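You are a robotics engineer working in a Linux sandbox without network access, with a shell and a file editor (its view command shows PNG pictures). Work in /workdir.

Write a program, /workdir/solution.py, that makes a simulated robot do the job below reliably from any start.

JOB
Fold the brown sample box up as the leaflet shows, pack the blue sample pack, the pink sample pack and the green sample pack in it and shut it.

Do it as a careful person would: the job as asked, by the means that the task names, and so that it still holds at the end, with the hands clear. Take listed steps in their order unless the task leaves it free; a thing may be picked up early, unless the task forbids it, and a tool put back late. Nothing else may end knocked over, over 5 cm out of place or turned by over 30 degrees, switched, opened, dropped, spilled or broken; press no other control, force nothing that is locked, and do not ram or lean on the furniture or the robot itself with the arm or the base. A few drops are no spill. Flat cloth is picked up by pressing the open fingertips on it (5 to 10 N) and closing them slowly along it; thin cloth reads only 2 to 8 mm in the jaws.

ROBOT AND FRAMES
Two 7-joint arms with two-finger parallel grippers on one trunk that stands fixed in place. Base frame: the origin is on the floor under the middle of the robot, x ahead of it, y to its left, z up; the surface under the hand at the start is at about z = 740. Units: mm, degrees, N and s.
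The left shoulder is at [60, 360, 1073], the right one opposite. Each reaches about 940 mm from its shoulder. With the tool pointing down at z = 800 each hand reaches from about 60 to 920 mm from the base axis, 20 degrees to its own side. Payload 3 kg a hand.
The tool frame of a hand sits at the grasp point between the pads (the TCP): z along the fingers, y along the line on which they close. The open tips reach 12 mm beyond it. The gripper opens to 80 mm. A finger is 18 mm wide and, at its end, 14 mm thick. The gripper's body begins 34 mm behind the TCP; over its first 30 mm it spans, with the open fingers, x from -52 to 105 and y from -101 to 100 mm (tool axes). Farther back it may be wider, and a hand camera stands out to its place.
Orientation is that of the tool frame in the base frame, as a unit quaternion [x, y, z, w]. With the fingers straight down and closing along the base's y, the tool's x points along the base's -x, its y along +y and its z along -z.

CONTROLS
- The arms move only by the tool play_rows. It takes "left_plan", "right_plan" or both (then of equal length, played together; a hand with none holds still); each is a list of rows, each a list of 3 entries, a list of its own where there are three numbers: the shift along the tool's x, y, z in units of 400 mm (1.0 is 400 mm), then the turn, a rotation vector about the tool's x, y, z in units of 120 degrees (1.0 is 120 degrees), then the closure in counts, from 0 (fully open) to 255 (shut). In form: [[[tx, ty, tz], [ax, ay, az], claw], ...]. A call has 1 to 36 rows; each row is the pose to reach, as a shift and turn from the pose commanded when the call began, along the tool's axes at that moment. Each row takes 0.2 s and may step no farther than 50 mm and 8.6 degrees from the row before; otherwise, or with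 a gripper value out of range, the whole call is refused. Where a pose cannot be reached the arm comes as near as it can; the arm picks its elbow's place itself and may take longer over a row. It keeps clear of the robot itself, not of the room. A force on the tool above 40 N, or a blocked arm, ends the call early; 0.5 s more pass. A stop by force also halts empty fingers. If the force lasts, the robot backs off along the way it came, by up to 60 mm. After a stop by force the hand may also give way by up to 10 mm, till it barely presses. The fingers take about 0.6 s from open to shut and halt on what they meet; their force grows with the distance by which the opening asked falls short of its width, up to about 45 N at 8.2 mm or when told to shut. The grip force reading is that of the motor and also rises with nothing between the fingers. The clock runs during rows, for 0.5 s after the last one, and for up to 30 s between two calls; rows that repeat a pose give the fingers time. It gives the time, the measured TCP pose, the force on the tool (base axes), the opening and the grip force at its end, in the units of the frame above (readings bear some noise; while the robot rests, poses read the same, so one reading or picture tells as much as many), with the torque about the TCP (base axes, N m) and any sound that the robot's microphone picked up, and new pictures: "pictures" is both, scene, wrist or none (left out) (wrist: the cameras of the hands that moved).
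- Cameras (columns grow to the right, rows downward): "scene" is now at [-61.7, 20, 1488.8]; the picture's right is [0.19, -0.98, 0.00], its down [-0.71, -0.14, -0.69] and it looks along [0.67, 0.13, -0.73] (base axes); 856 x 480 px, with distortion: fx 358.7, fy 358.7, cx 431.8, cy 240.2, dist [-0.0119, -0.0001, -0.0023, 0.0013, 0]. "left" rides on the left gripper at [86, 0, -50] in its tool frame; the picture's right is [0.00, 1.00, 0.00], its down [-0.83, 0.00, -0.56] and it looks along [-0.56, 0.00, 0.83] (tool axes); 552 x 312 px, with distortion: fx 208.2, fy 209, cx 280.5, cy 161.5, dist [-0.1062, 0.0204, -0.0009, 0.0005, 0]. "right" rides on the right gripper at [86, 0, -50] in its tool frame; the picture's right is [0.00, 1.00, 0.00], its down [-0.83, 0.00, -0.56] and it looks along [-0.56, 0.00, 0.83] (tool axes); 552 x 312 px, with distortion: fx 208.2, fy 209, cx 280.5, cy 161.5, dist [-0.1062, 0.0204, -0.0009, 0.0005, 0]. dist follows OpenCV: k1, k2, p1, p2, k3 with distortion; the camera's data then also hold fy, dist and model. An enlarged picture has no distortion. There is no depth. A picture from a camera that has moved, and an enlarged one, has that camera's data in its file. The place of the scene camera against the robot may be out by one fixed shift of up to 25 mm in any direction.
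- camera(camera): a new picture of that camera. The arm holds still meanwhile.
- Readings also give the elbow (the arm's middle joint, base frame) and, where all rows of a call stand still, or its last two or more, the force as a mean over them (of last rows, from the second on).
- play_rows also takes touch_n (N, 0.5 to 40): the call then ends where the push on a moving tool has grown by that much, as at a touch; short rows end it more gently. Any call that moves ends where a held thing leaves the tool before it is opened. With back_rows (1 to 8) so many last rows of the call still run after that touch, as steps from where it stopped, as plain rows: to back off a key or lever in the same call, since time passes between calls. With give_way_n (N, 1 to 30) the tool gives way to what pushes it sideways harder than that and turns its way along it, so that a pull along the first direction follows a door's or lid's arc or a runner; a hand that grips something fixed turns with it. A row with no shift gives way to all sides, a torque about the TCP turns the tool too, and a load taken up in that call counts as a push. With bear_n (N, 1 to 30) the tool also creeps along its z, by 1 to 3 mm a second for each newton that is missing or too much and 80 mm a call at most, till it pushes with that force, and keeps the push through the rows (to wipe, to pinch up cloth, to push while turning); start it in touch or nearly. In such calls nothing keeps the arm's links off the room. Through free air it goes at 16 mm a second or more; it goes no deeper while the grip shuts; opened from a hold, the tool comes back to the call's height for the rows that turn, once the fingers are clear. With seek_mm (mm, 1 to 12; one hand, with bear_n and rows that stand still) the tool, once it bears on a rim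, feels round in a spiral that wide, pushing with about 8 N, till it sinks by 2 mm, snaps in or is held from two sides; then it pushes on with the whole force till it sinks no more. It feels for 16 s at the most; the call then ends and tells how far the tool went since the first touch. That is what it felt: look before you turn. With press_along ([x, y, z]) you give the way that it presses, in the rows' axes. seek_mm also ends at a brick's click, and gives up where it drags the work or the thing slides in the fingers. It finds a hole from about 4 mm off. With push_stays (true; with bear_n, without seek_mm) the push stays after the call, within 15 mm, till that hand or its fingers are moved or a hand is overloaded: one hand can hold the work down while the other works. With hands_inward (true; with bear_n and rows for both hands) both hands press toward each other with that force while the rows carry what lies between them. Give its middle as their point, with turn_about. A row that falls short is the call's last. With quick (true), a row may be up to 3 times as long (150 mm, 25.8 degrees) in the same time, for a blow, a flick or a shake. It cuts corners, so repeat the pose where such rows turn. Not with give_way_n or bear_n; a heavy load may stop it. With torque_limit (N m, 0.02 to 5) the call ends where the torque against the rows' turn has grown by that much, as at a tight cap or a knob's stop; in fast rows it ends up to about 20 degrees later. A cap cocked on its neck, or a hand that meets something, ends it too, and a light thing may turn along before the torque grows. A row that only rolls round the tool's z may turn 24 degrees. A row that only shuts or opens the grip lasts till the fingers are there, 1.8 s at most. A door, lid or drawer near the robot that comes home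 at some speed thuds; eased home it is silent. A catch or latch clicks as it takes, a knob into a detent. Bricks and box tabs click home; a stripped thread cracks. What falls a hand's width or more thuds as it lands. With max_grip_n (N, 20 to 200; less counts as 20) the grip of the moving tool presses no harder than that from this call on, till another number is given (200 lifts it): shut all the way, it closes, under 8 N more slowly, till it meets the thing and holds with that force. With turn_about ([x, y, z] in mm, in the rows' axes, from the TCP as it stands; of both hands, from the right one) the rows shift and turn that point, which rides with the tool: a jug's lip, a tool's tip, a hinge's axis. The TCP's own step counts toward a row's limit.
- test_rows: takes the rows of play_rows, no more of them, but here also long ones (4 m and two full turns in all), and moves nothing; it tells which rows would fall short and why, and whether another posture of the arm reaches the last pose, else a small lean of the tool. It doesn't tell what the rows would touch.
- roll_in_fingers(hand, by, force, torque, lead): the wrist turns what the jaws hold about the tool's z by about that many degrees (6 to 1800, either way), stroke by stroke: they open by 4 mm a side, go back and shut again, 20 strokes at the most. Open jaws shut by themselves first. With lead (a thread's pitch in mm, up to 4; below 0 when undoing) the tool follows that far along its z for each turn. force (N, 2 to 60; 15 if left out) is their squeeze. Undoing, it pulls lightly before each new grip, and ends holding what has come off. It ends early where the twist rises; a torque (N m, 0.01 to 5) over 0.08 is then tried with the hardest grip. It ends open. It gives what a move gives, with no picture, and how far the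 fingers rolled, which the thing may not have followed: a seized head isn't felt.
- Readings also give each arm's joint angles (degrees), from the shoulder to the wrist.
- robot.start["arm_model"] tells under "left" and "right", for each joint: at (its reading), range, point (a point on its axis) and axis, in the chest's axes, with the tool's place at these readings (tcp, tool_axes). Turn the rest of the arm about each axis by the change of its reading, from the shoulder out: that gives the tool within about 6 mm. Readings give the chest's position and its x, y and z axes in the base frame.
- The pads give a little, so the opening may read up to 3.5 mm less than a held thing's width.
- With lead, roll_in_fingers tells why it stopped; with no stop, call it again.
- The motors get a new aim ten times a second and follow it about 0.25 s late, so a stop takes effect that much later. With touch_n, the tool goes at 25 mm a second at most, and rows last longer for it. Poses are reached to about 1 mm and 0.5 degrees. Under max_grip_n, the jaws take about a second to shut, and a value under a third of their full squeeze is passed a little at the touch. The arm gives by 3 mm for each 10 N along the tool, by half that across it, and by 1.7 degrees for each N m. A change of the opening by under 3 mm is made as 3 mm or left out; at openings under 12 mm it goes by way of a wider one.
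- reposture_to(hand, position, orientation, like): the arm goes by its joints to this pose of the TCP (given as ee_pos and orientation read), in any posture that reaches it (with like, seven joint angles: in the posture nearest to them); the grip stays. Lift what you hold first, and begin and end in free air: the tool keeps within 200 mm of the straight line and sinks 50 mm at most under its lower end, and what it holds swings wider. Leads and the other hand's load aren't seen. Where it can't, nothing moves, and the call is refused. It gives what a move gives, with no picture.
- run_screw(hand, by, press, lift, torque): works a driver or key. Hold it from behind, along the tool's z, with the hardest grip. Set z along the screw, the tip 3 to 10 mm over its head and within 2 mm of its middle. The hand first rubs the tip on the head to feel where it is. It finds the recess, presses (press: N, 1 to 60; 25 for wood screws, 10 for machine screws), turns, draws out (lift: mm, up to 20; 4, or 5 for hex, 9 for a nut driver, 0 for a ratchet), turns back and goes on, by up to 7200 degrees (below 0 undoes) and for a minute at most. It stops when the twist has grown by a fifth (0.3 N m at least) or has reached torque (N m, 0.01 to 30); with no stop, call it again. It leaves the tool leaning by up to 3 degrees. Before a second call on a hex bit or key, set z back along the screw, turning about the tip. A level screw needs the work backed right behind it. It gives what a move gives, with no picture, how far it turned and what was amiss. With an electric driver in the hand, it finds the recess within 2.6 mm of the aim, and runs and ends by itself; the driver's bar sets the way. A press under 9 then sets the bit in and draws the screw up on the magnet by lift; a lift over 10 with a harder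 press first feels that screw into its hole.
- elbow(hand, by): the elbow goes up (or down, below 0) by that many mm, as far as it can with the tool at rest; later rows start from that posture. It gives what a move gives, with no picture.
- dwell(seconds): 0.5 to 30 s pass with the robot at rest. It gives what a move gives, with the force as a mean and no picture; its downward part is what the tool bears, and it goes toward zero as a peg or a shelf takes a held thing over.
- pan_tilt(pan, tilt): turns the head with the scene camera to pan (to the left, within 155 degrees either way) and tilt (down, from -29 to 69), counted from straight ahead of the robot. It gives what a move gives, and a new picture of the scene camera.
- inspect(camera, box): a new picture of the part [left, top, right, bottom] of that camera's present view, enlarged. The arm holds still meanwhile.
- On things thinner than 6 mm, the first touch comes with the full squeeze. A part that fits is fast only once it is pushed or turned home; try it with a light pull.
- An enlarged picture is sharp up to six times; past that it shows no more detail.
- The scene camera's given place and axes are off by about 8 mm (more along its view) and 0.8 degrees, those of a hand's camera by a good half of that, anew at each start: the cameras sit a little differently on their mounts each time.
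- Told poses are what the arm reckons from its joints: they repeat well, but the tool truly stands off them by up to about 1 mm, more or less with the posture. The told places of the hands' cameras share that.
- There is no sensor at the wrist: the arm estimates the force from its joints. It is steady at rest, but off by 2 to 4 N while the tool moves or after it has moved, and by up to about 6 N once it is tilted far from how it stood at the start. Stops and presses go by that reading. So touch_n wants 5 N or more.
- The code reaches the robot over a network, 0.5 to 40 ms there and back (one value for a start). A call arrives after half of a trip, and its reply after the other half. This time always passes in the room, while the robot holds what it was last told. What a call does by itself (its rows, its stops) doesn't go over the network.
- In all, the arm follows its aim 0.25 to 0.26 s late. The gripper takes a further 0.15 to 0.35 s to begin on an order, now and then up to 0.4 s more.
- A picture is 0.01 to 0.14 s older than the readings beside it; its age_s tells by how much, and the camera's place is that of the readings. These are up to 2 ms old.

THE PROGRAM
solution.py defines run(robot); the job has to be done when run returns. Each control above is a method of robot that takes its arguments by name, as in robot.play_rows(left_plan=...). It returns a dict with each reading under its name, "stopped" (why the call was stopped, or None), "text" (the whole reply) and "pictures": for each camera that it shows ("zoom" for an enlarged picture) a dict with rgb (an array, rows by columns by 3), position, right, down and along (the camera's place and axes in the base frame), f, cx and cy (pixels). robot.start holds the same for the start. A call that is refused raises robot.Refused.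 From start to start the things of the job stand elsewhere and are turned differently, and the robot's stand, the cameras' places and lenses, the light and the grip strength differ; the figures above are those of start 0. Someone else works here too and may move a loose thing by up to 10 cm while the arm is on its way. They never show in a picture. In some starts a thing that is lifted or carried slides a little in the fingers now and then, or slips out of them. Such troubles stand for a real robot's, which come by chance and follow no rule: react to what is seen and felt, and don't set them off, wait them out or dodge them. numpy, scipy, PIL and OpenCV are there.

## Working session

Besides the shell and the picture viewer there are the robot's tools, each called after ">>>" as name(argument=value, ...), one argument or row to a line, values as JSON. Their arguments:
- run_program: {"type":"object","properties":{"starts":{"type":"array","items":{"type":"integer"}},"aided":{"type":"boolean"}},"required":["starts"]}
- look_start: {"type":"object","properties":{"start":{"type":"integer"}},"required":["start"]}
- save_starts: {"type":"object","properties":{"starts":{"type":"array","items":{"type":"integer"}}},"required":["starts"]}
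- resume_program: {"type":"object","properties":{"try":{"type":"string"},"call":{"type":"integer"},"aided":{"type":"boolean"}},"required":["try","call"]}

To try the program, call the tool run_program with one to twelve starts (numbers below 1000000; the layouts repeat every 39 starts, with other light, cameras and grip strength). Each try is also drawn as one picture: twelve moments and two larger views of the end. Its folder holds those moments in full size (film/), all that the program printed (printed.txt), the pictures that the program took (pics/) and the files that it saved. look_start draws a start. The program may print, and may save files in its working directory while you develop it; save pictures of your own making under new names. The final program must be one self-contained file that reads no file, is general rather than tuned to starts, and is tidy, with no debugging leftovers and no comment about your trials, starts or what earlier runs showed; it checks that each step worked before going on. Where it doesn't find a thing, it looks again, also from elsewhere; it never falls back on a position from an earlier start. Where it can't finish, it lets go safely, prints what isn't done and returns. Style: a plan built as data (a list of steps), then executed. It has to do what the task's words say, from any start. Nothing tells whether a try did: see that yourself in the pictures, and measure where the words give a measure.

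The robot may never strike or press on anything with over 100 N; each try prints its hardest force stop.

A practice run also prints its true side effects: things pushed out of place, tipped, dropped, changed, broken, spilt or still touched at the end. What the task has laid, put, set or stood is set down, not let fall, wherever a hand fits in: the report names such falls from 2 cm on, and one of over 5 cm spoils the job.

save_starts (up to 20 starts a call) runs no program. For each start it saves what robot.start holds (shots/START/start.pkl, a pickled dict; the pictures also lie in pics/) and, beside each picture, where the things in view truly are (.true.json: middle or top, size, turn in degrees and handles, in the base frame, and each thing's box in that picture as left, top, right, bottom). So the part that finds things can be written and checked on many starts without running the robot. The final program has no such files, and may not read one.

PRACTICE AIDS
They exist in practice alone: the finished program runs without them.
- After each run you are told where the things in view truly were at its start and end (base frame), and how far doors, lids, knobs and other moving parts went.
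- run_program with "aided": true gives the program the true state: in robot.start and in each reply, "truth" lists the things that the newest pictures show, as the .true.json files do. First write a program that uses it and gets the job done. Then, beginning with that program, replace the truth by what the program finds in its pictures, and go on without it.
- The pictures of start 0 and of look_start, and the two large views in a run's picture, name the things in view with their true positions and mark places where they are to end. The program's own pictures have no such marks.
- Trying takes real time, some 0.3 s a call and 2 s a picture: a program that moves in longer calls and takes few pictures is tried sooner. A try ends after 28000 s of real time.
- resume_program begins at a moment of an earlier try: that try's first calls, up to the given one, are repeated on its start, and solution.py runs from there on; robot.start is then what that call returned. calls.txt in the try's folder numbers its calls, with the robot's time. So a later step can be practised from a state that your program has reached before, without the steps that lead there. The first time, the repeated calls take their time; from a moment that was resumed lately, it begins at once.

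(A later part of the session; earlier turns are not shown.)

```bash
cd /workdir && ls && wc -l src/*.py && cat mk && cat S && ls runs | tail -20
```

```text
L
S
__pycache__
arm.py
dev
dump.py
feas.py
geo.py
m.png
mk
mont.py
mx
pics
prof.py
rect.py
runs
shots
solution.py
src
src_v1
start0
stats.py
t_a.py
  283 src/a_base.py
  512 src/b_eyes.py
   55 src/b_truth.py
  708 src/c_job.py
   70 src/z_debug.py
 1628 total
#!/bin/bash
# usage: ./mk eyesfile 'python settings'
cd /workdir; cat src/a_base.py src/$1.py src/c_job.py src/z_debug.py > solution.py
echo "SAVE=True; VERBOSE=(); FROM=[None]; UNTIL=None; SEED={}" >> solution.py; echo "$2" >> solution.py; python3 -m py_compile solution.py
#!/usr/bin/env python3
# brief summary of runs: ./S 070
import sys,glob,re
for d in sorted(glob.glob(f'/workdir/runs/{sys.argv[1]}*')):
    L=[l.rstrip() for l in open(d+'/log.txt') if not l.startswith('      ')]
    print('==',d.split('/')[-1],L[0][:150] if L else '')
    step=''
    for i,l in enumerate(L[1:]):
        if re.match(r'\d+ t\d+',l):
            step=l
            if '#' in l: print('  ',re.sub(r' (NS|FS|NFE|FFE)(89|90)','',l)[:190])
        elif 'TROUBLE' in l: print('  ',step[:45],l.strip()[:110])
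        elif 'FAILED' in l or 'Error' in l: print('  ',step[:45],l.strip()[:190])
    ok=[l for l in L if l.startswith('    ok')]
    print('   last:',step[:40],re.sub(r' (NS|FS|NFE|FFE|NBE|FBE)(88|89|90)','',ok[-1])[6:200] if ok else '',L[-1][:100] if L else '')
053_start30
054_start30
055_start30
056_start30
057_start30
058_start30
059_start30
060_start30
061_start30
062_start30
063_start30
064_start30
065_start30
066_start30
067_start30
068_start30
069_start0
069_start20
069_start24
069_start8
```

```bash
cd /workdir && cat src/a_base.py
```

```text
"""Folds a flat mailer box up, packs three sample packs in it and shuts it.

Lengths are in mm and angles in degrees.  The box frame has its origin on the table under the
middle of the box's floor, y toward the lid and z up.  The box is worked on with the lid to the
robot's right, so that its +x side is the near one.
"""
from collections import namedtuple
from functools import partial

import cv2
import numpy as np
from scipy.optimize import least_squares
from scipy.spatial.transform import Rotation

TABLE = 740.0                 # height of the table top
CARD = 2.7                    # thickness of the card
PACK = (104.0, 40.0, 18.0)
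COLOURS = ('blue', 'pink', 'green')

# The blank, as distances from the middle of the floor or between creases.
SIDE_X, END_Y, EAR_Y, WING_X = 91.5, 81.6, 78.2, 87.0
WALL, WALL_TOP, INNER_WALL, LID, FLAP, WING = 48.1, 6.8, 47.2, 153.0, 39.4, 39.5

# The hands.
HANDS = ('left', 'right')
TIP, FINGER, HALF_PAD = 11.7, 14.0, 9.0   # tip beyond the TCP, its thickness and half its width
SHOULDER = {'left': (60.0, 360.0), 'right': (60.0, -360.0)}
REST_JOINTS = [-115.6, 49.4, 96.0, 144.3, -59.5, 61.2, -67.3]   # elbow out, clear of the view


class Trouble(Exception):
    """A step could not go on as planned."""


# ---------------------------------------------------------------------------------- geometry

def vec(*values):
    return np.array(values, float)


def unit(v):
    return np.asarray(v, float) / np.linalg.norm(v)


def heading(angle):
    return vec(np.cos(np.radians(angle)), np.sin(np.radians(angle)))


def wrap(angle, period=360):
    return (angle + period / 2) % period - period / 2


def turn(axis, angle):
    return Rotation.from_rotvec(unit(axis) * np.radians(angle)).as_matrix()


def angle_between(a, b):
    return np.degrees(Rotation.from_matrix(a.T @ b).magnitude())


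def axes(z, x):
    """The orientation with this z axis and its x axis as near to x as can be."""
    z = unit(z)
    x = unit(x - z * np.dot(x, z))
    return np.column_stack([x, np.cross(z, x), z])


def sweep(first, last, step):
    """Evenly spaced values from first to last, at most step apart."""
    return np.linspace(first, last, int(np.ceil(abs(last - first) / step)) + 1)


UP = vec(0, 0, 1)
DOWNWARD = axes(-UP, vec(-1, 0, 0))


class Pose(namedtuple('Pose', 'p R gap')):
    """Place and orientation of a TCP, and the opening of its jaws."""

    def moved(self, shift):
        return self._replace(p=self.p + shift)

    def raised(self, height):
        return self.moved(UP * height)

    def opened(self, gap):
        return self._replace(gap=gap)


class Frame:
    """A place on the table and a turn about the vertical."""

    def __init__(self, x, y, yaw):
        self.x, self.y, self.yaw = x, y, yaw
        self.origin, self.R = vec(x, y, TABLE), turn(UP, yaw)

    def to_base(self, points):
        return self.origin + np.asarray(points, float) @ self.R.T

    def to_local(self, points):
        return (np.asarray(points, float) - self.origin) @ self.R

    def tool(self, tip, z, x, gap=0):
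        """The pose with the middle of the fingertips at tip; all given in this frame."""
        return Pose(self.to_base(tip - unit(z) * TIP), self.R @ axes(z, x), gap)

    def toward(self, other, share):
        return Frame(*(vec(self.x, self.y) * (1 - share) + vec(other.x, other.y) * share),
                     self.yaw + wrap(other.yaw - self.yaw) * share)

    def near(self, other, distance, angle):
        return (np.linalg.norm(self.origin - other.origin) < distance
                and abs(wrap(self.yaw - other.yaw)) < angle)


# -------------------------------------------------------------------------------------- arms

def other(hand):
    return 'right' if hand == 'left' else 'left'


def rest_pose(hand, gap):
    side = 1 if hand == 'left' else -1
    return Pose(vec(470, 500 * side, 930), turn(UP, -90 * side) @ DOWNWARD, gap)


def yaw_and_tilt(R, hand):
    """Splits an orientation into a turn within this wrist's range and a tilt vector."""
    axis = np.cross(-UP, R[:, 2])
    size = np.linalg.norm(axis)
    tilt = axis * np.arctan2(size, -R[2, 2]) / max(size, 1e-9)
    x = Rotation.from_rotvec(-tilt).apply(R[:, 0])
    middle = -60 if hand == 'left' else 60
    return middle + wrap(np.degrees(np.arctan2(-x[1], -x[0])) - middle), tilt


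def between(a, b, share):
    rotvec = Rotation.from_matrix(a.R.T @ b.R).as_rotvec()
    return Pose(a.p + (b.p - a.p) * share, a.R @ Rotation.from_rotvec(rotvec * share).as_matrix(), b.gap)


def row(start, pose):
    rotvec = Rotation.from_matrix(start.R.T @ pose.R).as_rotvec()
    return [(start.R.T @ (pose.p - start.p) / 400).tolist(), (np.degrees(rotvec) / 120).tolist(),
            int(round(255 * (1 - np.clip(pose.gap, 0, 80) / 80)))]


class Arms:
    """Moves the hands through poses given in the base frame."""

    def __init__(self, robot):
        self.robot, self.readings, self.clicks = robot, dict(robot.start), 0
        self.aim = {hand: self.measured(hand) for hand in HANDS}
        self.aim_is_exact = dict.fromkeys(HANDS, False)
        self.holder = 'right'     # the hand that steadies the work

    def call(self, control, **arguments):
        try:
            reply = getattr(self.robot, control)(**arguments)
        except self.robot.Refused as refusal:
            raise Trouble(f'{control} was refused: {refusal}')
        self.readings.update(reply)
        self.clicks += sum(line.count('click') for line in reply['text'].split('\n') if 'heard' in line)
        return reply

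    def measured(self, hand):
        R = Rotation.from_quat(self.readings[hand + '_orientation']).as_matrix()
        return Pose(vec(*self.readings[hand + '_ee_pos']), R, self.width(hand))

    def width(self, hand):
        return self.readings[hand + '_grip_width']

    def force(self, hand):
        return vec(*self.readings[hand + '_wrist_force'])

    def wait(self, seconds):
        self.call('dwell', seconds=seconds)

    def move(self, paths, step=45.0, **options):
        """Runs each hand along its list of poses, in rows of at most step mm."""
        rows, last = [], self.aim
        for poses in zip(*paths.values()):
            goal = dict(zip(paths, poses))
            count = max(max(np.linalg.norm(goal[h].p - last[h].p) / step,
                            angle_between(last[h].R, goal[h].R) / 8, 1) for h in goal)
            shares = np.linspace(0, 1, int(np.ceil(count)) + 1)[1:]
            rows += [{h: between(last[h], goal[h], share) for h in goal} for share in shares]
            last = goal
        while rows:
            count = 1
            while count < min(36, len(rows)) and all(
                    angle_between(self.aim[h].R, rows[count][h].R) < 115 for h in paths):
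                count += 1
            batch, rows = rows[:count], rows[count:]
            plans = {h + '_plan': [row(self.aim[h], r[h]) for r in batch] for h in paths}
            reply = self.call('play_rows', **plans, **options)
            self.aim = {**self.aim, **batch[-1]}
            if 'bear_n' in options:
                self.aim_is_exact.update(dict.fromkeys(paths, False))
            short = [line for line in reply['text'].split('\n') if 'out of reach' in line]
            if reply['stopped'] or short:
                for hand in paths:
                    self.aim[hand] = self.measured(hand).opened(self.aim[hand].gap)
                    self.aim_is_exact[hand] = False
                why = reply['stopped'] or short[0]
                if 'held thing left' not in why:
                    raise Trouble(why)
                self.move({h: [batch[-1][h]] for h in paths}, step=min(step, 10), **options)

    def go(self, hand, *poses, **options):
        self.move({hand: poses}, **options)

    def grip(self, hand, gap, **options):
        self.go(hand, self.aim[hand].opened(gap), **options)

    def feel(self, hand, goal, force):
        """Goes straight toward goal; tells whether it touched something on the way."""
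        start = self.aim[hand]
        try:
            self.go(hand, goal, step=5, touch_n=force)
        except Trouble as trouble:
            if 'as much as was asked' not in str(trouble):
                raise
            way = unit(goal.p - start.p)
            self.aim[hand] = goal._replace(p=start.p + way * (way @ (self.aim[hand].p - start.p)))
            return True
        return False

    def bear(self, hand, force, free):
        """Presses down with this force; free is the force read before the touch."""
        for _ in range(4):
            missing = force - (self.force(hand) - free)[2]
            if abs(missing) < 1.5:
                break
            self.go(hand, self.aim[hand].raised(-np.clip(missing / 2.6, -6, 6)), step=2)

    def crossing(self, hand, goal, z, count):
        """Poses at the height z on the straight way to goal, turning within the wrist's range."""
        start = self.aim[hand]
        (yaw0, tilt0), (yaw1, tilt1) = yaw_and_tilt(start.R, hand), yaw_and_tilt(goal.R, hand)
        a, b = vec(*start.p[:2], z), vec(*goal.p[:2], z)
        poses = [start._replace(p=a)]
        for k in np.linspace(0, 1, count + 1)[1:]:
            tilt = Rotation.from_rotvec(tilt0 + (tilt1 - tilt0) * k).as_matrix()
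            poses.append(Pose(a + (b - a) * k, tilt @ turn(UP, yaw0 + (yaw1 - yaw0) * k) @ DOWNWARD, goal.gap))
        return poses

    def travel(self, goals, height=110):
        """Rises to at least this height over the table, crosses over and comes down at the goals."""
        turns = [abs(yaw_and_tilt(goal.R, h)[0] - yaw_and_tilt(self.aim[h].R, h)[0]) for h, goal in goals.items()]
        count = int(max(turns) // 30) + 1
        self.move({h: self.crossing(h, goal, max(TABLE + height, self.aim[h].p[2], goal.p[2]), count) + [goal]
                   for h, goal in goals.items()})

    def settle(self, hand):
        """Goes to the rest pose by the joints, which also makes the aim exact again."""
        pose = rest_pose(hand, self.aim[hand].gap)
        self.call('reposture_to', hand=hand, position=pose.p.tolist(), like=REST_JOINTS,
                  orientation=Rotation.from_matrix(pose.R).as_quat().tolist())
        self.aim[hand], self.aim_is_exact[hand] = pose, True

    def park(self, *hands):
        hands = hands or HANDS
        goals = {h: rest_pose(h, self.aim[h].gap) for h in hands}
        away = {h: goal for h, goal in goals.items() if np.linalg.norm(goal.p - self.aim[h].p) > 1}
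        if away:
            self.travel(away)
        for hand in hands:
            bent = np.abs(np.subtract(self.readings[hand + '_joint angles'], REST_JOINTS)).max()
            if bent > 8 or not self.aim_is_exact[hand]:
                self.settle(hand)

    def let_go(self):
        """Draws the hands back along their fingers, the steadying one last, and parks them."""
        busy = [h for h in (other(self.holder), self.holder) if np.linalg.norm(self.aim[h].p - rest_pose(h, 0).p) > 1]
        for hand in busy:
            if 1.5 < self.width(hand) < 30:
                self.grip(hand, min(self.width(hand) + 30, 42))
            self.go(hand, self.aim[hand].moved(-self.aim[hand].R[:, 2] * 60), step=15)
        for hand in sorted(busy, key=lambda h: -self.aim[h].p[2]):
            self.travel({hand: rest_pose(hand, self.aim[hand].gap)}, height=230)
        self.park()
```

```bash
cd /workdir && sed -n 1,420p src/b_eyes.py
```

```text
# ------------------------------------------------------------------------- model of the box

def mirrored(outline):
    return [(-x, y) for x, y in outline]


def symmetric(half):
    return half + mirrored(half[::-1])


def both_sides(name, parent, outline):
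    """A pair of panels; {} in the parent's name stands for the side."""
    return {f'{side} {name}': (parent.format(side), points)
            for side, points in (('near', outline), ('far', mirrored(outline)))}


# Each panel's parent and its outline on the flat blank, from one end of its crease to the other.
OUTLINES = {
    'floor': (None, symmetric([(91.5, -81.6), (91.5, 81.6)])),
    **both_sides('side', 'floor', [(91.5, -78.2), (139.6, -78.2), (139.6, 78.2), (91.5, 78.2)]),
    **both_sides('front ear', '{} side', [(95, -78.2), (95, -139), (127.7, -139), (137.7, -119), (137.7, -78.2)]),
    **both_sides('back ear', '{} side', [(95, 78.2), (95, 134), (127.7, 134), (137.7, 114), (137.7, 78.2)]),
    'front wall': ('floor', symmetric([(93, -81.6), (93, -129.7)])),
    'wall top': ('front wall', symmetric([(88.5, -129.7), (88.5, -136.5)])),
    'inner wall': ('wall top', symmetric([(88.5, -136.5), (86, -184.5)])),
    'back wall': ('floor', symmetric([(91.5, 81.6), (91.5, 129.7)])),
    'lid': ('back wall', symmetric([(87, 129.7), (87, 282.7)])),
    **both_sides('wing', 'lid', [(87, 133.5), (101, 141), (116, 158), (127, 180), (127, 262), (87, 276)]),
    'flap': ('lid', symmetric([(83, 282.7), (70.5, 322)])),
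}


class Panel:
    """A convex piece of the blank, in the box frame as it lies flat."""

    def __init__(self, parent, outline):
        points = np.array([(x, y, CARD / 2) for x, y in outline])
        edges = np.roll(points, -1, axis=0) - points
        normals = np.cross(edges, UP) / np.linalg.norm(edges, axis=1, keepdims=True)
        self.normals = normals * np.sign(normals[0] @ (points[0] - points.mean(0)))
        self.limits = (self.normals * points).sum(1)
        self.parent, self.hinge = parent, points[0]
        self.axis = np.cross(UP, self.normals[-1])
        self.corners = np.concatenate([points - UP * CARD / 2, points + UP * CARD / 2])
        samples = [(start + unit(edge) * way, normal) for start, edge, normal in zip(points, edges, self.normals)
                   for way in np.arange(RIM_STEP / 2, np.linalg.norm(edge), RIM_STEP)]
        self.rim, self.outward = map(np.array, zip(*samples))

    def contains(self, points):
        return (points @ self.normals.T < self.limits).all(1)

    def rim_clear_of(self, panels, distance):
        """The points of the rim, and their normals, that have none of these panels so far beyond them."""
        free = ~np.any([panel.contains(self.rim + self.outward * distance) for panel in panels], axis=0)
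        return self.rim[free], self.outward[free]


RIM_STEP = 2.5
PANELS = {name: Panel(*entry) for name, entry in OUTLINES.items()}
HINGES = list(PANELS)[1:]
CUT_EDGES = {name: panel.rim_clear_of([p for n, p in PANELS.items() if n == panel.parent or p.parent == name], 0.3)
             for name, panel in PANELS.items()}
BLANK_OUTLINE = [np.concatenate(part) for part in zip(*(p.rim_clear_of(PANELS.values(), 9) for p in PANELS.values()))]


def placed_panels(box, angles):
    """Turn and shift that take each panel from the flat blank to the base frame."""
    places = {'floor': (box.R, box.origin)}
    for name in HINGES:
        panel = PANELS[name]
        (R, shift), fold = places[panel.parent], turn(panel.axis, angles[name])
        places[name] = R @ fold, shift + R @ (panel.hinge - fold @ panel.hinge)
    return places


def solids(places):
    return [PANELS[name].corners @ R.T + shift for name, (R, shift) in places.items()]


def visible_cut_edges(places, eye):
    """Points on the cut edges that can be seen from eye, and how squarely each one is seen."""
    points = np.concatenate([CUT_EDGES[name][0] @ R.T + shift for name, (R, shift) in places.items()])
    normals = np.concatenate([CUT_EDGES[name][1] @ R.T for name, (R, _) in places.items()])
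    rays = (eye - points) / np.linalg.norm(eye - points, axis=1, keepdims=True)
    facing = (rays * normals).sum(1)
    points, rays, facing = points[facing > 0], rays[facing > 0], facing[facing > 0]
    for name, (R, shift) in places.items():
        start, way = (points - shift) @ R, rays @ R
        length = (CARD / 2 - start[:, 2]) / (way[:, 2] + 1e-9)
        facing[(length > 0.5) & PANELS[name].contains(start + way * length[:, None])] = 0
    return points, facing


class Pack(Frame):
    """A pack whose middle lies z over the table; it may rest on a narrow face."""

    def __init__(self, x, y, yaw, z=PACK[2] / 2, on_edge=False):
        super().__init__(x, y, yaw)
        self.z, self.on_edge = z, on_edge
        self.width, self.height = PACK[:0:-1] if on_edge else PACK[1:]

    def corners(self):
        signs = [(a, b, c) for a in (-1, 1) for b in (-1, 1) for c in (-1, 1)]
        return self.to_base(signs * (vec(PACK[0], self.width, self.height) / 2 - 0.7) + UP * self.z)


# ---------------------------------------------------------------------------------- pictures

# A tint is a pair of log colour ratios, which shade and exposure leave alone; these count from the table's.
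TINT_AXES = np.array([(0.75, 1), (-1, 0), (0.25, -1)], np.float32)
TABLE_TINT = (-0.06, 0.02)
TINTS = {'table': (0, 0), 'card': (0.12, 0.5), 'blue': (-0.11, -0.52), 'pink': (0.32, 0.22), 'green': (-0.24, -0.09)}

GRID = 4.0       # mm per cell in a map of the table
MAP_X, MAP_Y = np.meshgrid(np.arange(150, 1100, GRID), np.arange(-900, 750, GRID), indexing='ij')


def sample(image, pixels, outside=0.0):
    pixels = np.asarray(pixels, np.float32)
    grid = pixels if pixels.ndim == 3 else pixels[None]
    return cv2.remap(image, grid, None, cv2.INTER_LINEAR, borderValue=outside).reshape(pixels.shape[:-1] + image.shape[2:])


def filled(shape, outlines):
    """A mask of the convex hulls of these sets of pixels."""
    mask = np.zeros(shape, np.uint8)
    for pixels in outlines:
        cv2.fillConvexPoly(mask, cv2.convexHull((np.clip(pixels, -4000, 4000) * 16).astype(np.int32)), 1, shift=4)
    return mask


def disc(radius):
    return cv2.getStructuringElement(cv2.MORPH_ELLIPSE, (2 * radius + 1,) * 2)


def climb(score, start, steps, halvings=3):
    """Searches along one value after the other, in ever smaller steps; gives the best values and their score."""
    values, best = np.array(start, float), score(start)
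    for level in range(halvings + 1):
        for _ in range(6):
            before = best
            for step in np.diag(steps)[np.flatnonzero(steps)] / 2 ** level:
                for sign in (1, -1):
                    while (trial := score(values + sign * step)) > best:
                        values, best = values + sign * step, trial
            if best == before:
                break
    return values, best


class Camera:
    """What is learnt about a camera: how it sits on its mount (shift, then turn) and the tint it gives the table."""

    def __init__(self, spread):
        self.spread, self.error, self.tint = np.repeat(spread, 3), np.zeros(6), vec(*TABLE_TINT)


class View:
    """A picture without distortion, and the camera that took it."""

    def __init__(self, picture, camera):
        self.camera, rgb = camera, picture['rgb']
        self.K = np.array([(picture['f'], 0, picture['cx']), (0, picture.get('fy', picture['f']), picture['cy']), (0, 0, 1)])
        if 'dist' in picture:
            rgb = cv2.undistort(rgb, self.K, vec(*picture['dist']))
        self.told_place = vec(*picture['position'])
        self.told_axes = np.column_stack([picture[axis] for axis in ('right', 'down', 'along')])
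        levels = np.log(cv2.GaussianBlur(rgb.astype(np.float32), (0, 0), 0.8) + 4)
        self.shape, self.light, self.tint = rgb.shape[:2], levels.mean(2), levels @ TINT_AXES
        self.correct(camera.error)

    def correct(self, error):
        self.eye = self.told_place + self.told_axes @ error[:3]
        self.axes = self.told_axes @ Rotation.from_rotvec(np.radians(error[3:])).as_matrix()

    def project(self, points):
        rays = (points - self.eye) @ self.axes @ self.K.T
        return rays[..., :2] / np.maximum(rays[..., 2:], 1)

    def on_level(self, rays, height):
        return self.eye + rays * (TABLE + height - self.eye[2]) / np.minimum(rays[..., 2:], -1e-3)

    def points_at(self, pixels, height):
        return self.on_level(np.insert(pixels, 2, 1, axis=-1) @ np.linalg.inv(self.K).T @ self.axes.T, height)

    def from_above(self, image, height=0):
        return sample(image, self.project(np.dstack([MAP_X, MAP_Y, np.full_like(MAP_X, TABLE + height)])))

    def likeness(self, name):
        """From 1 for pixels of this tint to -1 for those of another one."""
        tint = self.tint - self.camera.tint.astype(np.float32)
        off = {n: np.hypot(tint[..., 0] - a, tint[..., 1] - b) for n, (a, b) in TINTS.items()}
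        own, size = off.pop(name), np.hypot(*TINTS[name])
        rival = np.minimum(np.min(list(off.values()), axis=0), size)
        return np.clip((rival - own) / size * 1.6, -1, 1).astype(np.float32)

    def covered(self, bodies):
        return filled(self.shape, [self.project(corners) for corners in bodies])


# ---------------------------------------------------------------------------- finding the box

def search_table(view, angles, near, yaws):
    """Where on the table a box of this shape covers most card, to a few mm and degrees, and what share."""
    half = int(360 / GRID)
    card = np.pad(view.from_above(view.likeness('card')), half)
    found = []
    for yaw in yaws:
        shadows = [view.on_level(corners - view.eye, 0) - near.origin
                   for corners in solids(placed_panels(Frame(near.x, near.y, yaw), angles))]
        stencil = filled((2 * half + 1,) * 2, [points[:, 1::-1] / GRID + half for points in shadows])
        _, score, _, (column, line) = cv2.minMaxLoc(cv2.matchTemplate(card, stencil.astype(np.float32), cv2.TM_CCORR))
        found.append((score - abs(wrap(yaw - near.yaw)), Frame(MAP_X[line, column], MAP_Y[line, column], yaw),
                      score / stencil.sum()))
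    return max(found, key=lambda entry: entry[0])[1:]


Fit = namedtuple('Fit', 'score box angles')


class BoxMatcher:
    """Scores a box against an enlarged picture: card within its outline, dotted flutes along its cut edges."""

    def __init__(self, view):
        self.view, self.card = view, view.likeness('card')
        xx, yy, xy = (cv2.Sobel(view.light, cv2.CV_32F, *order) for order in ((2, 0), (0, 2), (1, 1)))
        dots = cv2.GaussianBlur(np.sqrt(np.abs(xx * yy - xy * xy)), (0, 0), 1.3)
        self.flutes = np.minimum(dots, 0.4) * cv2.dilate((self.card > 0).astype(np.uint8), disc(3)) - 0.08

    def score(self, box, angles):
        places = placed_panels(box, angles)
        mask = self.view.covered(solids(places))
        points, facing = visible_cut_edges(places, self.view.eye)
        edges = sample(self.flutes, self.view.project(points)) @ np.minimum(2 * facing, 1)
        return cv2.mean(self.card, mask)[0] * cv2.countNonZero(mask) + 80 * edges

    def refine(self, box, angles, names, step):
        def unpack(values):
            return Frame(*values[:3]), {**angles, **dict(zip(names, values[3:]))}

        values, score = climb(lambda v: self.score(*unpack(v)), [box.x, box.y, box.yaw] + [angles[n] for n in names],
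                              step * vec(1, 1, 0.5, *[1.5] * len(names)), 2)
        return Fit(score, *unpack(values))

    def fit(self, box, angles, loose):
        """Each loose panel is tried at all angles, and taken to be at another one only for a clear gain."""
        score, box, angles = self.refine(box, angles, [], 3)
        for name in loose:
            trials = [{**angles, name: angle} for angle in np.arange(0, 112, 2.5)]
            gains = [self.score(box, trial) - 4 * min(abs(trial[name] - angles[name]), 20) for trial in trials]
            if max(gains) > score:
                angles = trials[np.argmax(gains)]
                score = self.score(box, angles)
        return self.refine(box, angles, loose, 1.5)


def outline_in(view, blank, reach_px):
    """Points of the flat blank's outline, with the place and the normal of the edge that the view shows for each."""
    points, outward = BLANK_OUTLINE
    hidden_face = ((view.eye - blank.to_base(points)) * (outward @ blank.R.T)).sum(1) < 0
    points = points + UP * CARD / 2 * hidden_face[:, None]
    pixels = view.project(blank.to_base(points))
    along = view.project(blank.to_base(points + np.cross(UP, outward))) - pixels
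    normals = along[:, ::-1] * (1, -1) / np.linalg.norm(along, axis=1, keepdims=True)
    normals *= np.sign(((view.project(blank.to_base(points + outward)) - pixels) * normals).sum(1, keepdims=True))
    ways = np.linspace(-reach_px, reach_px, 41)
    profiles = sample(view.likeness('card'), pixels[:, None] + ways[:, None] * normals[:, None], np.nan)
    clean = (profiles[:, :5].mean(1) > 0.4) & (profiles[:, -5:].mean(1) < -0.4) & np.isfinite(profiles).all(1)
    edge = pixels + normals * reach_px * profiles.mean(1, keepdims=True)
    return points[clean], edge[clean], normals[clean]


def calibrate(views, blanks):
    """Finds the blank's place and each camera's error together, from the outline in all the views."""
    cameras = list(dict.fromkeys(view.camera for view in views))
    spread = np.concatenate([camera.spread for camera in cameras])

    def misses(values):
        blank, errors = Frame(*values[:3]), dict(zip(cameras, values[3:].reshape(-1, 6)))
        found = [values[3:] / spread]
        for view, (points, edge, normals) in zip(views, outlines):
            view.correct(errors[view.camera])
            off = ((view.project(blank.to_base(points)) - edge) * normals).sum(1)
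            found.append(0.5 * off / (1 + off ** 2) ** 0.25)
        return np.concatenate(found)

    values = np.concatenate([(blanks[-1].x, blanks[-1].y, blanks[-1].yaw)] + [camera.error for camera in cameras])
    for reach_px in (9, 5, 4):
        outlines = [outline_in(view, blank, reach_px) for view, blank in zip(views, blanks)]
        values = least_squares(misses, values).x
        miss = np.sqrt(np.mean(misses(values) ** 2))
        blanks = [Frame(*values[:3])] * len(views)
    for camera, error in zip(cameras, values[3:].reshape(-1, 6)):
        camera.error = error
    return blanks[0] if miss < 0.4 and min(len(points) for points, _, _ in outlines) > 100 else None


def bare_table(view):
    """The cells of the map that show the table, which is greener than what is round it."""
    redness = view.from_above(view.tint[..., 0] - np.float32(view.camera.tint[0]) - 0.03)
    return cv2.GaussianBlur(redness, (0, 0), 1.0) < -0.002


def table_edges(table):
    """x of the table's front edge and y of its left one."""
    xs, ys = MAP_X[:, 0], MAP_Y[0]
    share = table[:, (ys > -600) & (ys < 280)].mean(1)
    steps = (share[6:] - share[:-6])[xs[3:-3] < 650]
    front = xs[3 + np.argmax(np.convolve(steps, np.ones(5), 'same'))] + 12     # its front face is in view too
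    share = table[(xs > front + 10) & (xs < front + 300)].mean(0)
    steps = (share[:-6] - share[6:]) * (ys[3:-3] > 150)
    return front, ys[3 + np.argmax(np.convolve(steps, np.ones(5), 'same'))]


# -------------------------------------------------------------------------- finding the packs

def pack_patches(view, allowed, height=PACK[2]):
    """For each colour, the hull of its largest patch of pixels at an allowed place."""
    patches, taken = {}, np.zeros(view.shape, np.uint8)
    for colour in ('pink', 'green', 'blue'):       # blue comes last: all labels have a blue band
        pixels = ((view.likeness(colour) > 0) & (taken == 0)).astype(np.uint8)
        pixels = cv2.medianBlur(pixels, 3)
        groups = cv2.dilate(pixels, disc(6))
        count, labels, stats, _ = cv2.connectedComponentsWithStats(groups)
        largest = 1000
        for label in np.flatnonzero(stats[1:, cv2.CC_STAT_AREA] > 250) + 1:
            hull = cv2.convexHull(np.argwhere((labels == label) & (pixels > 0))[:, ::-1].astype(np.float32))[:, 0]
            points = view.points_at(hull, height)
            area = cv2.contourArea(points[:, :2].astype(np.float32))
            if largest < area < 30000 and allowed(points.mean(0)):
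                largest, patches[colour] = area, hull
        if colour in patches:
            taken |= cv2.dilate(filled(view.shape, [patches[colour]]), disc(1))
    return patches


def rough_pack(view, patch):
    (x, y), (a, b), angle = cv2.minAreaRect(view.points_at(patch, PACK[2] * 0.7)[:, :2].astype(np.float32))
    return Pack(x, y, angle if a > b else angle + 90)


def fit_pack(view, patch, guess, steps, hidden=0):
    """Lays the pack's outline on the patch; steps are along it, across it, in yaw and in height."""
    def unpack(values):
        return Pack(*guess.to_base((*values[:2], 0))[:2], guess.yaw + values[2], guess.z + values[3], guess.on_edge)

    def score(values):
        mask = view.covered([unpack(values).corners()])
        return cv2.mean(worth, mask)[0] * cv2.countNonZero(mask)

    inside = filled(view.shape, [patch])
    worth = cv2.GaussianBlur(np.where(inside, 1, hidden - 1.0).astype(np.float32), (0, 0), 1.0)
    values, best = climb(score, np.zeros(4), steps)
    return unpack(values), best / inside.sum()


# -------------------------------------------------------------------------------------- eyes

class Eyes:
    """Keeps track of the table, the box and the packs."""

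    def __init__(self, arms):
        self.arms = arms
        self.cameras = {'scene': Camera((15, 0.8)), 'left': Camera((4, 0.45)), 'right': Camera((4, 0.45))}
        self.edge = self.left = self.box = None     # the table's front edge and left edge, the box frame
        self.obstacles = None                       # points taken up by the leaflet, or beyond the table
        self.angles, self.packs = dict.fromkeys(HINGES, 0.0), {}
        self.window = self.card_seen = None         # the last close look at the box

    def view(self, camera):
        return View(self.arms.call('camera', camera=camera)['pictures'][camera], self.cameras[camera])

    def enlarged(self):
        return View(self.arms.call('inspect', camera='scene', box=self.window)['pictures']['zoom'], self.cameras['scene'])

    def close_look(self, wide, bodies):
        pixels = wide.project(np.concatenate(bodies))
        size = np.array([250, 140])
        corner = np.clip((pixels.min(0) + pixels.max(0) - size) / 2, 0, wide.shape[::-1] - size).astype(int)
        self.window = [*corner.tolist(), *(corner + size).tolist()]
        view = self.enlarged()
        self.card_seen = cv2.dilate((view.likeness('card') > -0.3).astype(np.uint8), disc(2))
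        return view

    def box_in_place(self):
        """A box that has been moved shows card where there was none."""
        fresh = ((self.enlarged().likeness('card') > 0.4) & (self.card_seen == 0)).astype(np.uint8)
        return cv2.morphologyEx(fresh, cv2.MORPH_OPEN, disc(1)).sum() < 200

    def view_from_above(self, hand, target, bearing):
        """The hand's camera looks at target from this bearing, as far as the arm reaches."""
        way = target[:2] + 110 * heading(bearing) - SHOULDER[hand]
        place = SHOULDER[hand] + unit(way) * min(np.linalg.norm(way), 740)
        self.arms.travel({hand: Pose(vec(*place, TABLE + 240), axes(-UP, vec(*(place - target[:2]), 0)), 80)}, 240)
        self.arms.wait(0.5)
        return self.view(hand)

    def find_blank(self):
        for pan in (-4, -4, -35, 25):
            wide = View(self.arms.call('pan_tilt', pan=pan, tilt=48)['pictures']['scene'], self.cameras['scene'])
            blank, share = search_table(wide, self.angles, Frame(600, -100, 180), range(0, 360, 3))
            if share > 0.5:
                return wide, blank
        raise Trouble('the flat box is nowhere to be seen')

    def survey(self):
        """Finds the flat blank, and learns the cameras' errors by looking at it from several sides."""
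        for _ in range(3):
            wide, rough = self.find_blank()
            views = [self.close_look(wide, solids(placed_panels(rough, self.angles)))]
            for hand, bearings in (('right', (290, 225, 160)), ('left', (110, 190))):
                views += [self.view_from_above(hand, rough.to_base((0, 70, 0)), bearing) for bearing in bearings]
                self.arms.park(hand)
            if self.box_in_place():
                blanks = [search_table(view, self.angles, rough, rough.yaw + np.arange(-4, 5))[0] for view in views]
                for view, blank in zip(views, blanks):
                    card = view.covered(solids(placed_panels(blank, self.angles))) > 0
                    view.camera.tint = np.median(view.tint[card], axis=0) - TINTS['card']
```

```bash
cd /workdir && sed -n 420,520p src/b_eyes.py; echo ------; cat src/z_debug.py; echo -----; cat src/b_truth.py
```

```text
                    view.camera.tint = np.median(view.tint[card], axis=0) - TINTS['card']
                self.box = calibrate(views, blanks)
                if self.box:
                    self.map_table()
                    return self.look()
        raise Trouble('the views of the flat box do not agree')

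    def map_table(self):
        view = self.view('scene')
        table = bare_table(view)
        self.edge, self.left = table_edges(table)
        blank = cv2.dilate(view.covered(solids(placed_panels(self.box, self.angles))), disc(2))
        unknown = (~table & (view.from_above(blank) == 0) & (MAP_X > self.edge + 100)).astype(np.uint8)
        large = cv2.morphologyEx(unknown, cv2.MORPH_OPEN, disc(10)) > 0
        self.obstacles = np.column_stack([MAP_X[large], MAP_Y[large]])

    def look(self, shapes=()):
        """Measures the box and the packs anew; shapes are the angles that some panels may have got to."""
        wide = self.view('scene')
        loose = [name for name in HINGES if shapes and all(name in shape for shape in shapes)]
        guesses = [{**self.angles, **shape} for shape in ({}, *shapes)]
        found = [search_table(wide, angles, self.box, self.box.yaw + np.arange(-180, 180, 4)) for angles in guesses]
        (box, share), angles = max(zip(found, guesses), key=lambda entry: entry[0][1])
        if share < 0.3:
            raise Trouble('the box is nowhere to be seen')
        close = self.close_look(wide, solids(placed_panels(box, angles)))
        matcher = BoxMatcher(close)
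        _, self.box, self.angles = max((matcher.fit(box, angles, loose) for (box, _), angles in zip(found, guesses)),
                                       key=lambda fit: fit.score)
        if self.angles['back wall'] < 70:
            self.find_packs(wide, close)

    def on_table(self, point):
        return self.edge - 30 < point[0] < self.edge + 650 and -800 < point[1] < self.left + 40

    def in_tray(self, point):
        x, y, _ = self.box.to_local(point)
        return abs(x) < SIDE_X and abs(y) < END_Y

    def packs_in(self, view):
        """The packs that lie wholly within the view; whatever stands nearer may hide a part of one."""
        def distance(points):
            return np.linalg.norm((points.mean(0) - view.eye)[:2])

        patches, packs = pack_patches(view, self.on_table), {}
        walls = [body for body in solids(placed_panels(self.box, self.angles)) if body[:, 2].max() > TABLE + 15]
        rough = {colour: rough_pack(view, patch) for colour, patch in patches.items()}
        for colour, patch in patches.items():
            if patch.min() > 3 and (patch.max(0) < np.subtract(view.shape[::-1], 4)).all():
                guess = rough[colour]
                guess.z += CARD * self.in_tray(guess.origin)
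                nearer = [body for body in walls + [pack.corners() for pack in rough.values()]
                          if distance(body) < distance(guess.corners()) - 10]
                packs[colour] = fit_pack(view, patch, guess, (4, 4, 4, 0), view.covered(nearer))[0]
        return packs

    def find_packs(self, *views):
        """Later views count for more.  For a pack that none of them shows, the left hand looks round."""
        packs = {}
        for view in views or [self.view('scene')]:
            packs.update(self.packs_in(view))
        for x, y, bearing in ((170, 300, 150), (170, 50, 150), (330, 100, 130), (170, -250, 120)):
            if len(packs) < len(COLOURS):
                packs = {**self.packs_in(self.view_from_above('left', vec(self.edge + x, y), bearing)), **packs}
        self.arms.park()
        if len(packs) < len(COLOURS):
            raise Trouble(' and '.join(f'the {c} pack' for c in COLOURS if c not in packs) + ' cannot be found')
        self.packs = packs

    def pack_below(self, hand, colour):
        """From close by, the pack's size also tells its height, and whether it rests on a narrow face."""
        view, last = self.view(hand), self.packs[colour]
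        patch = pack_patches(view, lambda point: np.linalg.norm(point - last.origin) < 200).get(colour)
        if patch is None:
            raise Trouble(f'the {colour} pack is no longer there')
        rough = rough_pack(view, patch)
        fits = [fit_pack(view, patch, Pack(rough.x, rough.y, rough.yaw, z, on_edge), (4, 4, 4, 4))
                for z, on_edge in ((PACK[2] / 2, False), (PACK[2] * 1.5, False), (PACK[1] / 2, True))]
        pack = max(fits, key=lambda fit: fit[1])[0]
        resting = pack.height / 2 + CARD * self.in_tray(pack.origin)
        if pack.z < resting + 12:
            pack.z = resting
            pack = fit_pack(view, patch, pack, (2, 2, 2, 0))[0]
        self.packs[colour] = pack
        return pack

    def pack_in_hand(self, hand, colour):
        """Where the held pack is; it may have slid along the pads."""
        view, pose = self.view(hand), self.arms.measured(hand)
        held = Pack(*pose.p[:2], np.degrees(np.arctan2(pose.R[1, 0], pose.R[0, 0])),
                    pose.p[2] - TABLE - TIP - GRIP_HEIGHT + PACK[2] / 2)
        patch = pack_patches(view, lambda point: True, held.z).get(colour)
        return held if patch is None else fit_pack(view, patch, held, (6, 0, 0, 0))[0]
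------
# ======== debug overlay
import pickle as _pk, os as _os, traceback as _tb
np.set_printoptions(precision=1,suppress=True,linewidth=200)
TRUTH={}; _LOG=open('log.txt','w'); _PICS=[]; _J=[None]
def log(*a): print(*a,file=_LOG,flush=True)
_NAMES={'right side':'near side','left side':'far side','right front ear':'near front ear','left front ear':'far front ear','right back ear':'near back ear','left back ear':'far back ear',
 'right lid wing':'near wing','left lid wing':'far wing','lid flap':'flap'}
_ORD=['near side','far side','near front ear','far front ear','near back ear','far back ear','front wall','wall top','inner wall','near wing','far wing','flap','back wall','lid']
_ab=lambda n:''.join(w[0] for w in n.split()).upper()
def _tang():
    o={}
    for n,t in TRUTH.items():
        if 'now' in t: n=n.replace('brown sample box ',''); o[_NAMES.get(n,n)]=t['now']
    return o
def _state():
    b=TRUTH.get('brown sample box'); a=_tang()
    if not b: return ''
    return f"box({b['centre'][0]:.0f},{b['centre'][1]:.0f},{b['yaw']%360:.0f}"+(f",t{b['tilt']}" if b.get('tilt') else '')+") "+' '.join(f"{_ab(n)}{a[n]:.0f}" for n in _ORD if abs(a.get(n,0))>2)
def _packs():
    b=TRUTH.get('brown sample box'); o=''
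    if not b: return ''
    B=Frame(*b['centre'][:2],b['yaw'])
    for c in COLOURS:
        t=TRUTH.get(c+' sample pack')
        if t: p=B.to_local(t['centre']); o+=f" {c[0]}({p[0]:.0f},{p[1]:.0f},{p[2]:.0f},{wrap(t['yaw']-B.yaw,180):.0f}"+(f",t{t['tilt']}" if t.get('tilt') else '')+")"
    return o
_call=Arms.call; _N=[0]
def _dcall(s,control,**kw):
    _N[0]+=1
    if not TRUTH:
        for t in s.robot.start.get('truth') or []: TRUTH[t['name']]=t
    r=_call(s,control,**kw)
    for t in r.get('truth') or []: TRUTH[t['name']]=dict(t,n=_N[0])
    if r.get('pictures') and SAVE:
        _pk.dump(dict(control=control,kw={k:v for k,v in kw.items() if 'plan' not in k},pictures={k:{a:(cv2.imencode('.png',b)[1] if a=='rgb' else b) for a,b in c.items()} for k,c in r['pictures'].items()},truth=dict(TRUTH),n=_N[0],step=_STEP[0],aim={h:tuple(s.aim[h]) for h in HANDS},read={k:v for k,v in s.readings.items() if k.startswith(('left_','right_'))}),open(f'p{_N[0]:04d}.pkl','wb'))
    ex=[l[:200] for l in r['text'].split('\n') if any(w in l for w in('heard','leant','out of reach'))]
    if r['stopped'] and 'as much as' not in r['stopped']: ex.append(r['stopped'][:120])
    if ex: log('   !',_N[0],*ex)
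    if VERBOSE and any(v in _STEP[0] for v in VERBOSE) and control=='play_rows':
        B=_J[0].eyes.box if _J[0] else Frame(0,0,0); f=lambda v:'['+' '.join(f'{x:.1f}' for x in v)+']'
        log('     ',_N[0],*[f"{h[0].upper()}{f(B.to_local(s.measured(h).p))} f{f(B.R.T@s.force(h))} w{s.width(h):.1f} g{s.readings[h+'_gripper_force']:.0f}" for h in HANDS if h+'_plan' in kw],_state() if r.get('truth') else '')
    return r
Arms.call=_dcall; _STEP=['start']
_carry=carry_out
def carry_out(job,step):
    _J[0]=job; _STEP[0]=step.what
    if FROM[0] and FROM[0] not in step.what: return True
    FROM[0]=None
    if UNTIL and UNTIL in step.what: return False
    act=step.act
    def a(k):
        log(f"{_N[0]} t{job.arms.readings['clock']:.0f} {step.what}"+(f' #{k+1}' if k else ''),('<- '+_state()+' '+_cmp(job)+(_packs() if 'pack' in step.what else '')) if k else '')
        try: act(k)
        except Trouble as e: log('   TROUBLE',str(e)[:200]); raise
    ok=_carry(job,step._replace(act=a))
    log('   ','ok' if ok else 'FAILED',_state(),_packs() if any(w in step.what for w in('pack','lid')) else '',_cmp(job))
    return ok
def _cmp(job):
    E=job.eyes; b=TRUTH.get('brown sample box'); T=_tang()
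    if not b: return f"seen({E.box.x:.0f},{E.box.y:.0f},{E.box.yaw%360:.0f}) "+' '.join(f"{_ab(n)}{E.angles[n]:.0f}" for n in _ORD if E.angles[n]>2)+''.join(f" {c[0]}({E.box.to_local(p.origin)[0]:.0f},{E.box.to_local(p.origin)[1]:.0f},{wrap(p.yaw-E.box.yaw,180):.0f})" for c,p in E.packs.items() if any(w in _STEP[0] for w in('pack','room')))
    return f"err({E.box.x-b['centre'][0]:.1f},{E.box.y-b['centre'][1]:.1f},{wrap(E.box.yaw-b['yaw']):.1f}) "+' '.join(f"{_ab(n)}{E.angles[n]-T.get(n,0):+.0f}" for n in _ORD if abs(E.angles[n]-T.get(n,0))>4 and n not in('wall top','inner wall'))
_cs=Job.choose_station
def _dcs(s):
    _cs(s); log(f'edge {s.eyes.edge:.0f} left {s.eyes.left:.0f} station {s.station.x:.0f} {s.station.y:.0f}',_state(),_packs(),_cmp(s))
Job.choose_station=_dcs
_run=run
def run(robot):
    try: _run(robot)
    except Exception: log(_tb.format_exc()); raise
    log('end',_N[0])
-----
def project(camera, points):
    d = np.asarray(points, float) - camera['position']
    depth = d @ camera['along']
    x, y = d @ camera['right'] / depth, d @ camera['down'] / depth
    if 'dist' in camera:
        k1, k2, p1, p2, k3 = camera['dist']
        r2 = x * x + y * y
        q = 1 + k1 * r2 + k2 * r2 ** 2 + k3 * r2 ** 3
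        x, y = x * q + 2 * p1 * x * y + p2 * (r2 + 2 * x * x), y * q + p1 * (r2 + 2 * y * y) + 2 * p2 * x * y
    return np.stack([x * camera['f'] + camera['cx'], y * camera.get('fy', camera['f']) + camera['cy']], -1)

NAMES={'right side':'near side','left side':'far side','right front ear':'near front ear','left front ear':'far front ear','right back ear':'near back ear','left back ear':'far back ear',
 'right lid wing':'near wing','left lid wing':'far wing','lid flap':'flap'}
class Eyes:
    def __init__(s, arms):
        s.arms=arms; s.angles=__import__('collections').defaultdict(float,SEED); s.packs={}; s.box=None
    def survey(s):
        s.arms.call('pan_tilt',pan=-4,tilt=48)
        r=s.arms.call('camera',camera='scene'); c=s.scene=r['pictures']['scene']; s.look()
        Y,X=np.meshgrid(np.arange(700,-900,-2.),np.arange(150,1000,2.))
        uv=project(c,np.stack([X,Y,X*0+740],-1)).astype('f4')
        o=cv2.remap(c['rgb'].astype('f4'),uv[...,0],uv[...,1],cv2.INTER_LINEAR)+1
        g=np.log(cv2.GaussianBlur(o,(0,0),1.5))@vec(-.75,1,-.25)
        pr=np.percentile(g[:,(Y[0]>-600)&(Y[0]<250)],75,axis=1); i=np.argmax(pr[8:250]-pr[:242])+4; s.edge=X[i,0]+14
        pr=np.median(g[i+10:i+200],axis=0); pr=np.minimum(pr,np.median(pr[250:600][pr[250:600]>np.percentile(pr[250:600],60)])); j=np.argmax(pr>(np.median(pr[:40])+pr.max())/2); s.left=Y[0,j]
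        if SEED: return
        T=s.box.to_base((0,70,0))
        for hand,azs in (('right',(290,225,160)),('left',(110,190))):
            for az in azs:
                p=T[:2]+110*heading(az); d=p-SHOULDER[hand]; p=SHOULDER[hand]+d*min(1,740/np.linalg.norm(d))
                s.arms.travel({hand:Pose(vec(*p,TABLE+240),axes(-UP,vec(*(p-T[:2]),0)),80)},240)
                s.arms.call('camera',camera=hand)
            s.arms.park(hand)
        s.look()
    def take(s):
        tr=TRUTH
        b=tr['brown sample box']; s.box=Frame(*b['centre'][:2],b['yaw'])
        for n,t in tr.items():
            if 'now' in t: n=n.replace('brown sample box ',''); s.angles[NAMES.get(n,n)]=t['now']
        for c in COLOURS:
            t=tr.get(c+' sample pack')
            if t: s.packs[c]=Frame(*t['centre'][:2],t['yaw']); s.packs[c].z=t['centre'][2]-TABLE
    def look(s):
        s.arms.call('camera',camera='scene'); s.take()
        u=project(s.scene,s.box.to_base((0,60,30))); w=125
        s.arms.call('inspect',camera='scene',box=[int(v) for v in (u[0]-w,u[1]-w*.56,u[0]+w,u[1]+w*.56)]); s.take()
    def box_in_place(s):
        b=s.box; s.look(); return b.near(s.box,4,2)
    def find_packs(s):
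        s.arms.call('camera',camera='scene'); s.take()
    def pack_below(s,hand,colour):
        s.arms.call('camera',camera=hand); s.arms.call('camera',camera='scene'); s.take(); return s.packs[colour]
    def pack_in_hand(s,hand,colour):
        old=s.packs[colour]; p=s.pack_below(hand,colour); s.packs[colour]=old; return p
```

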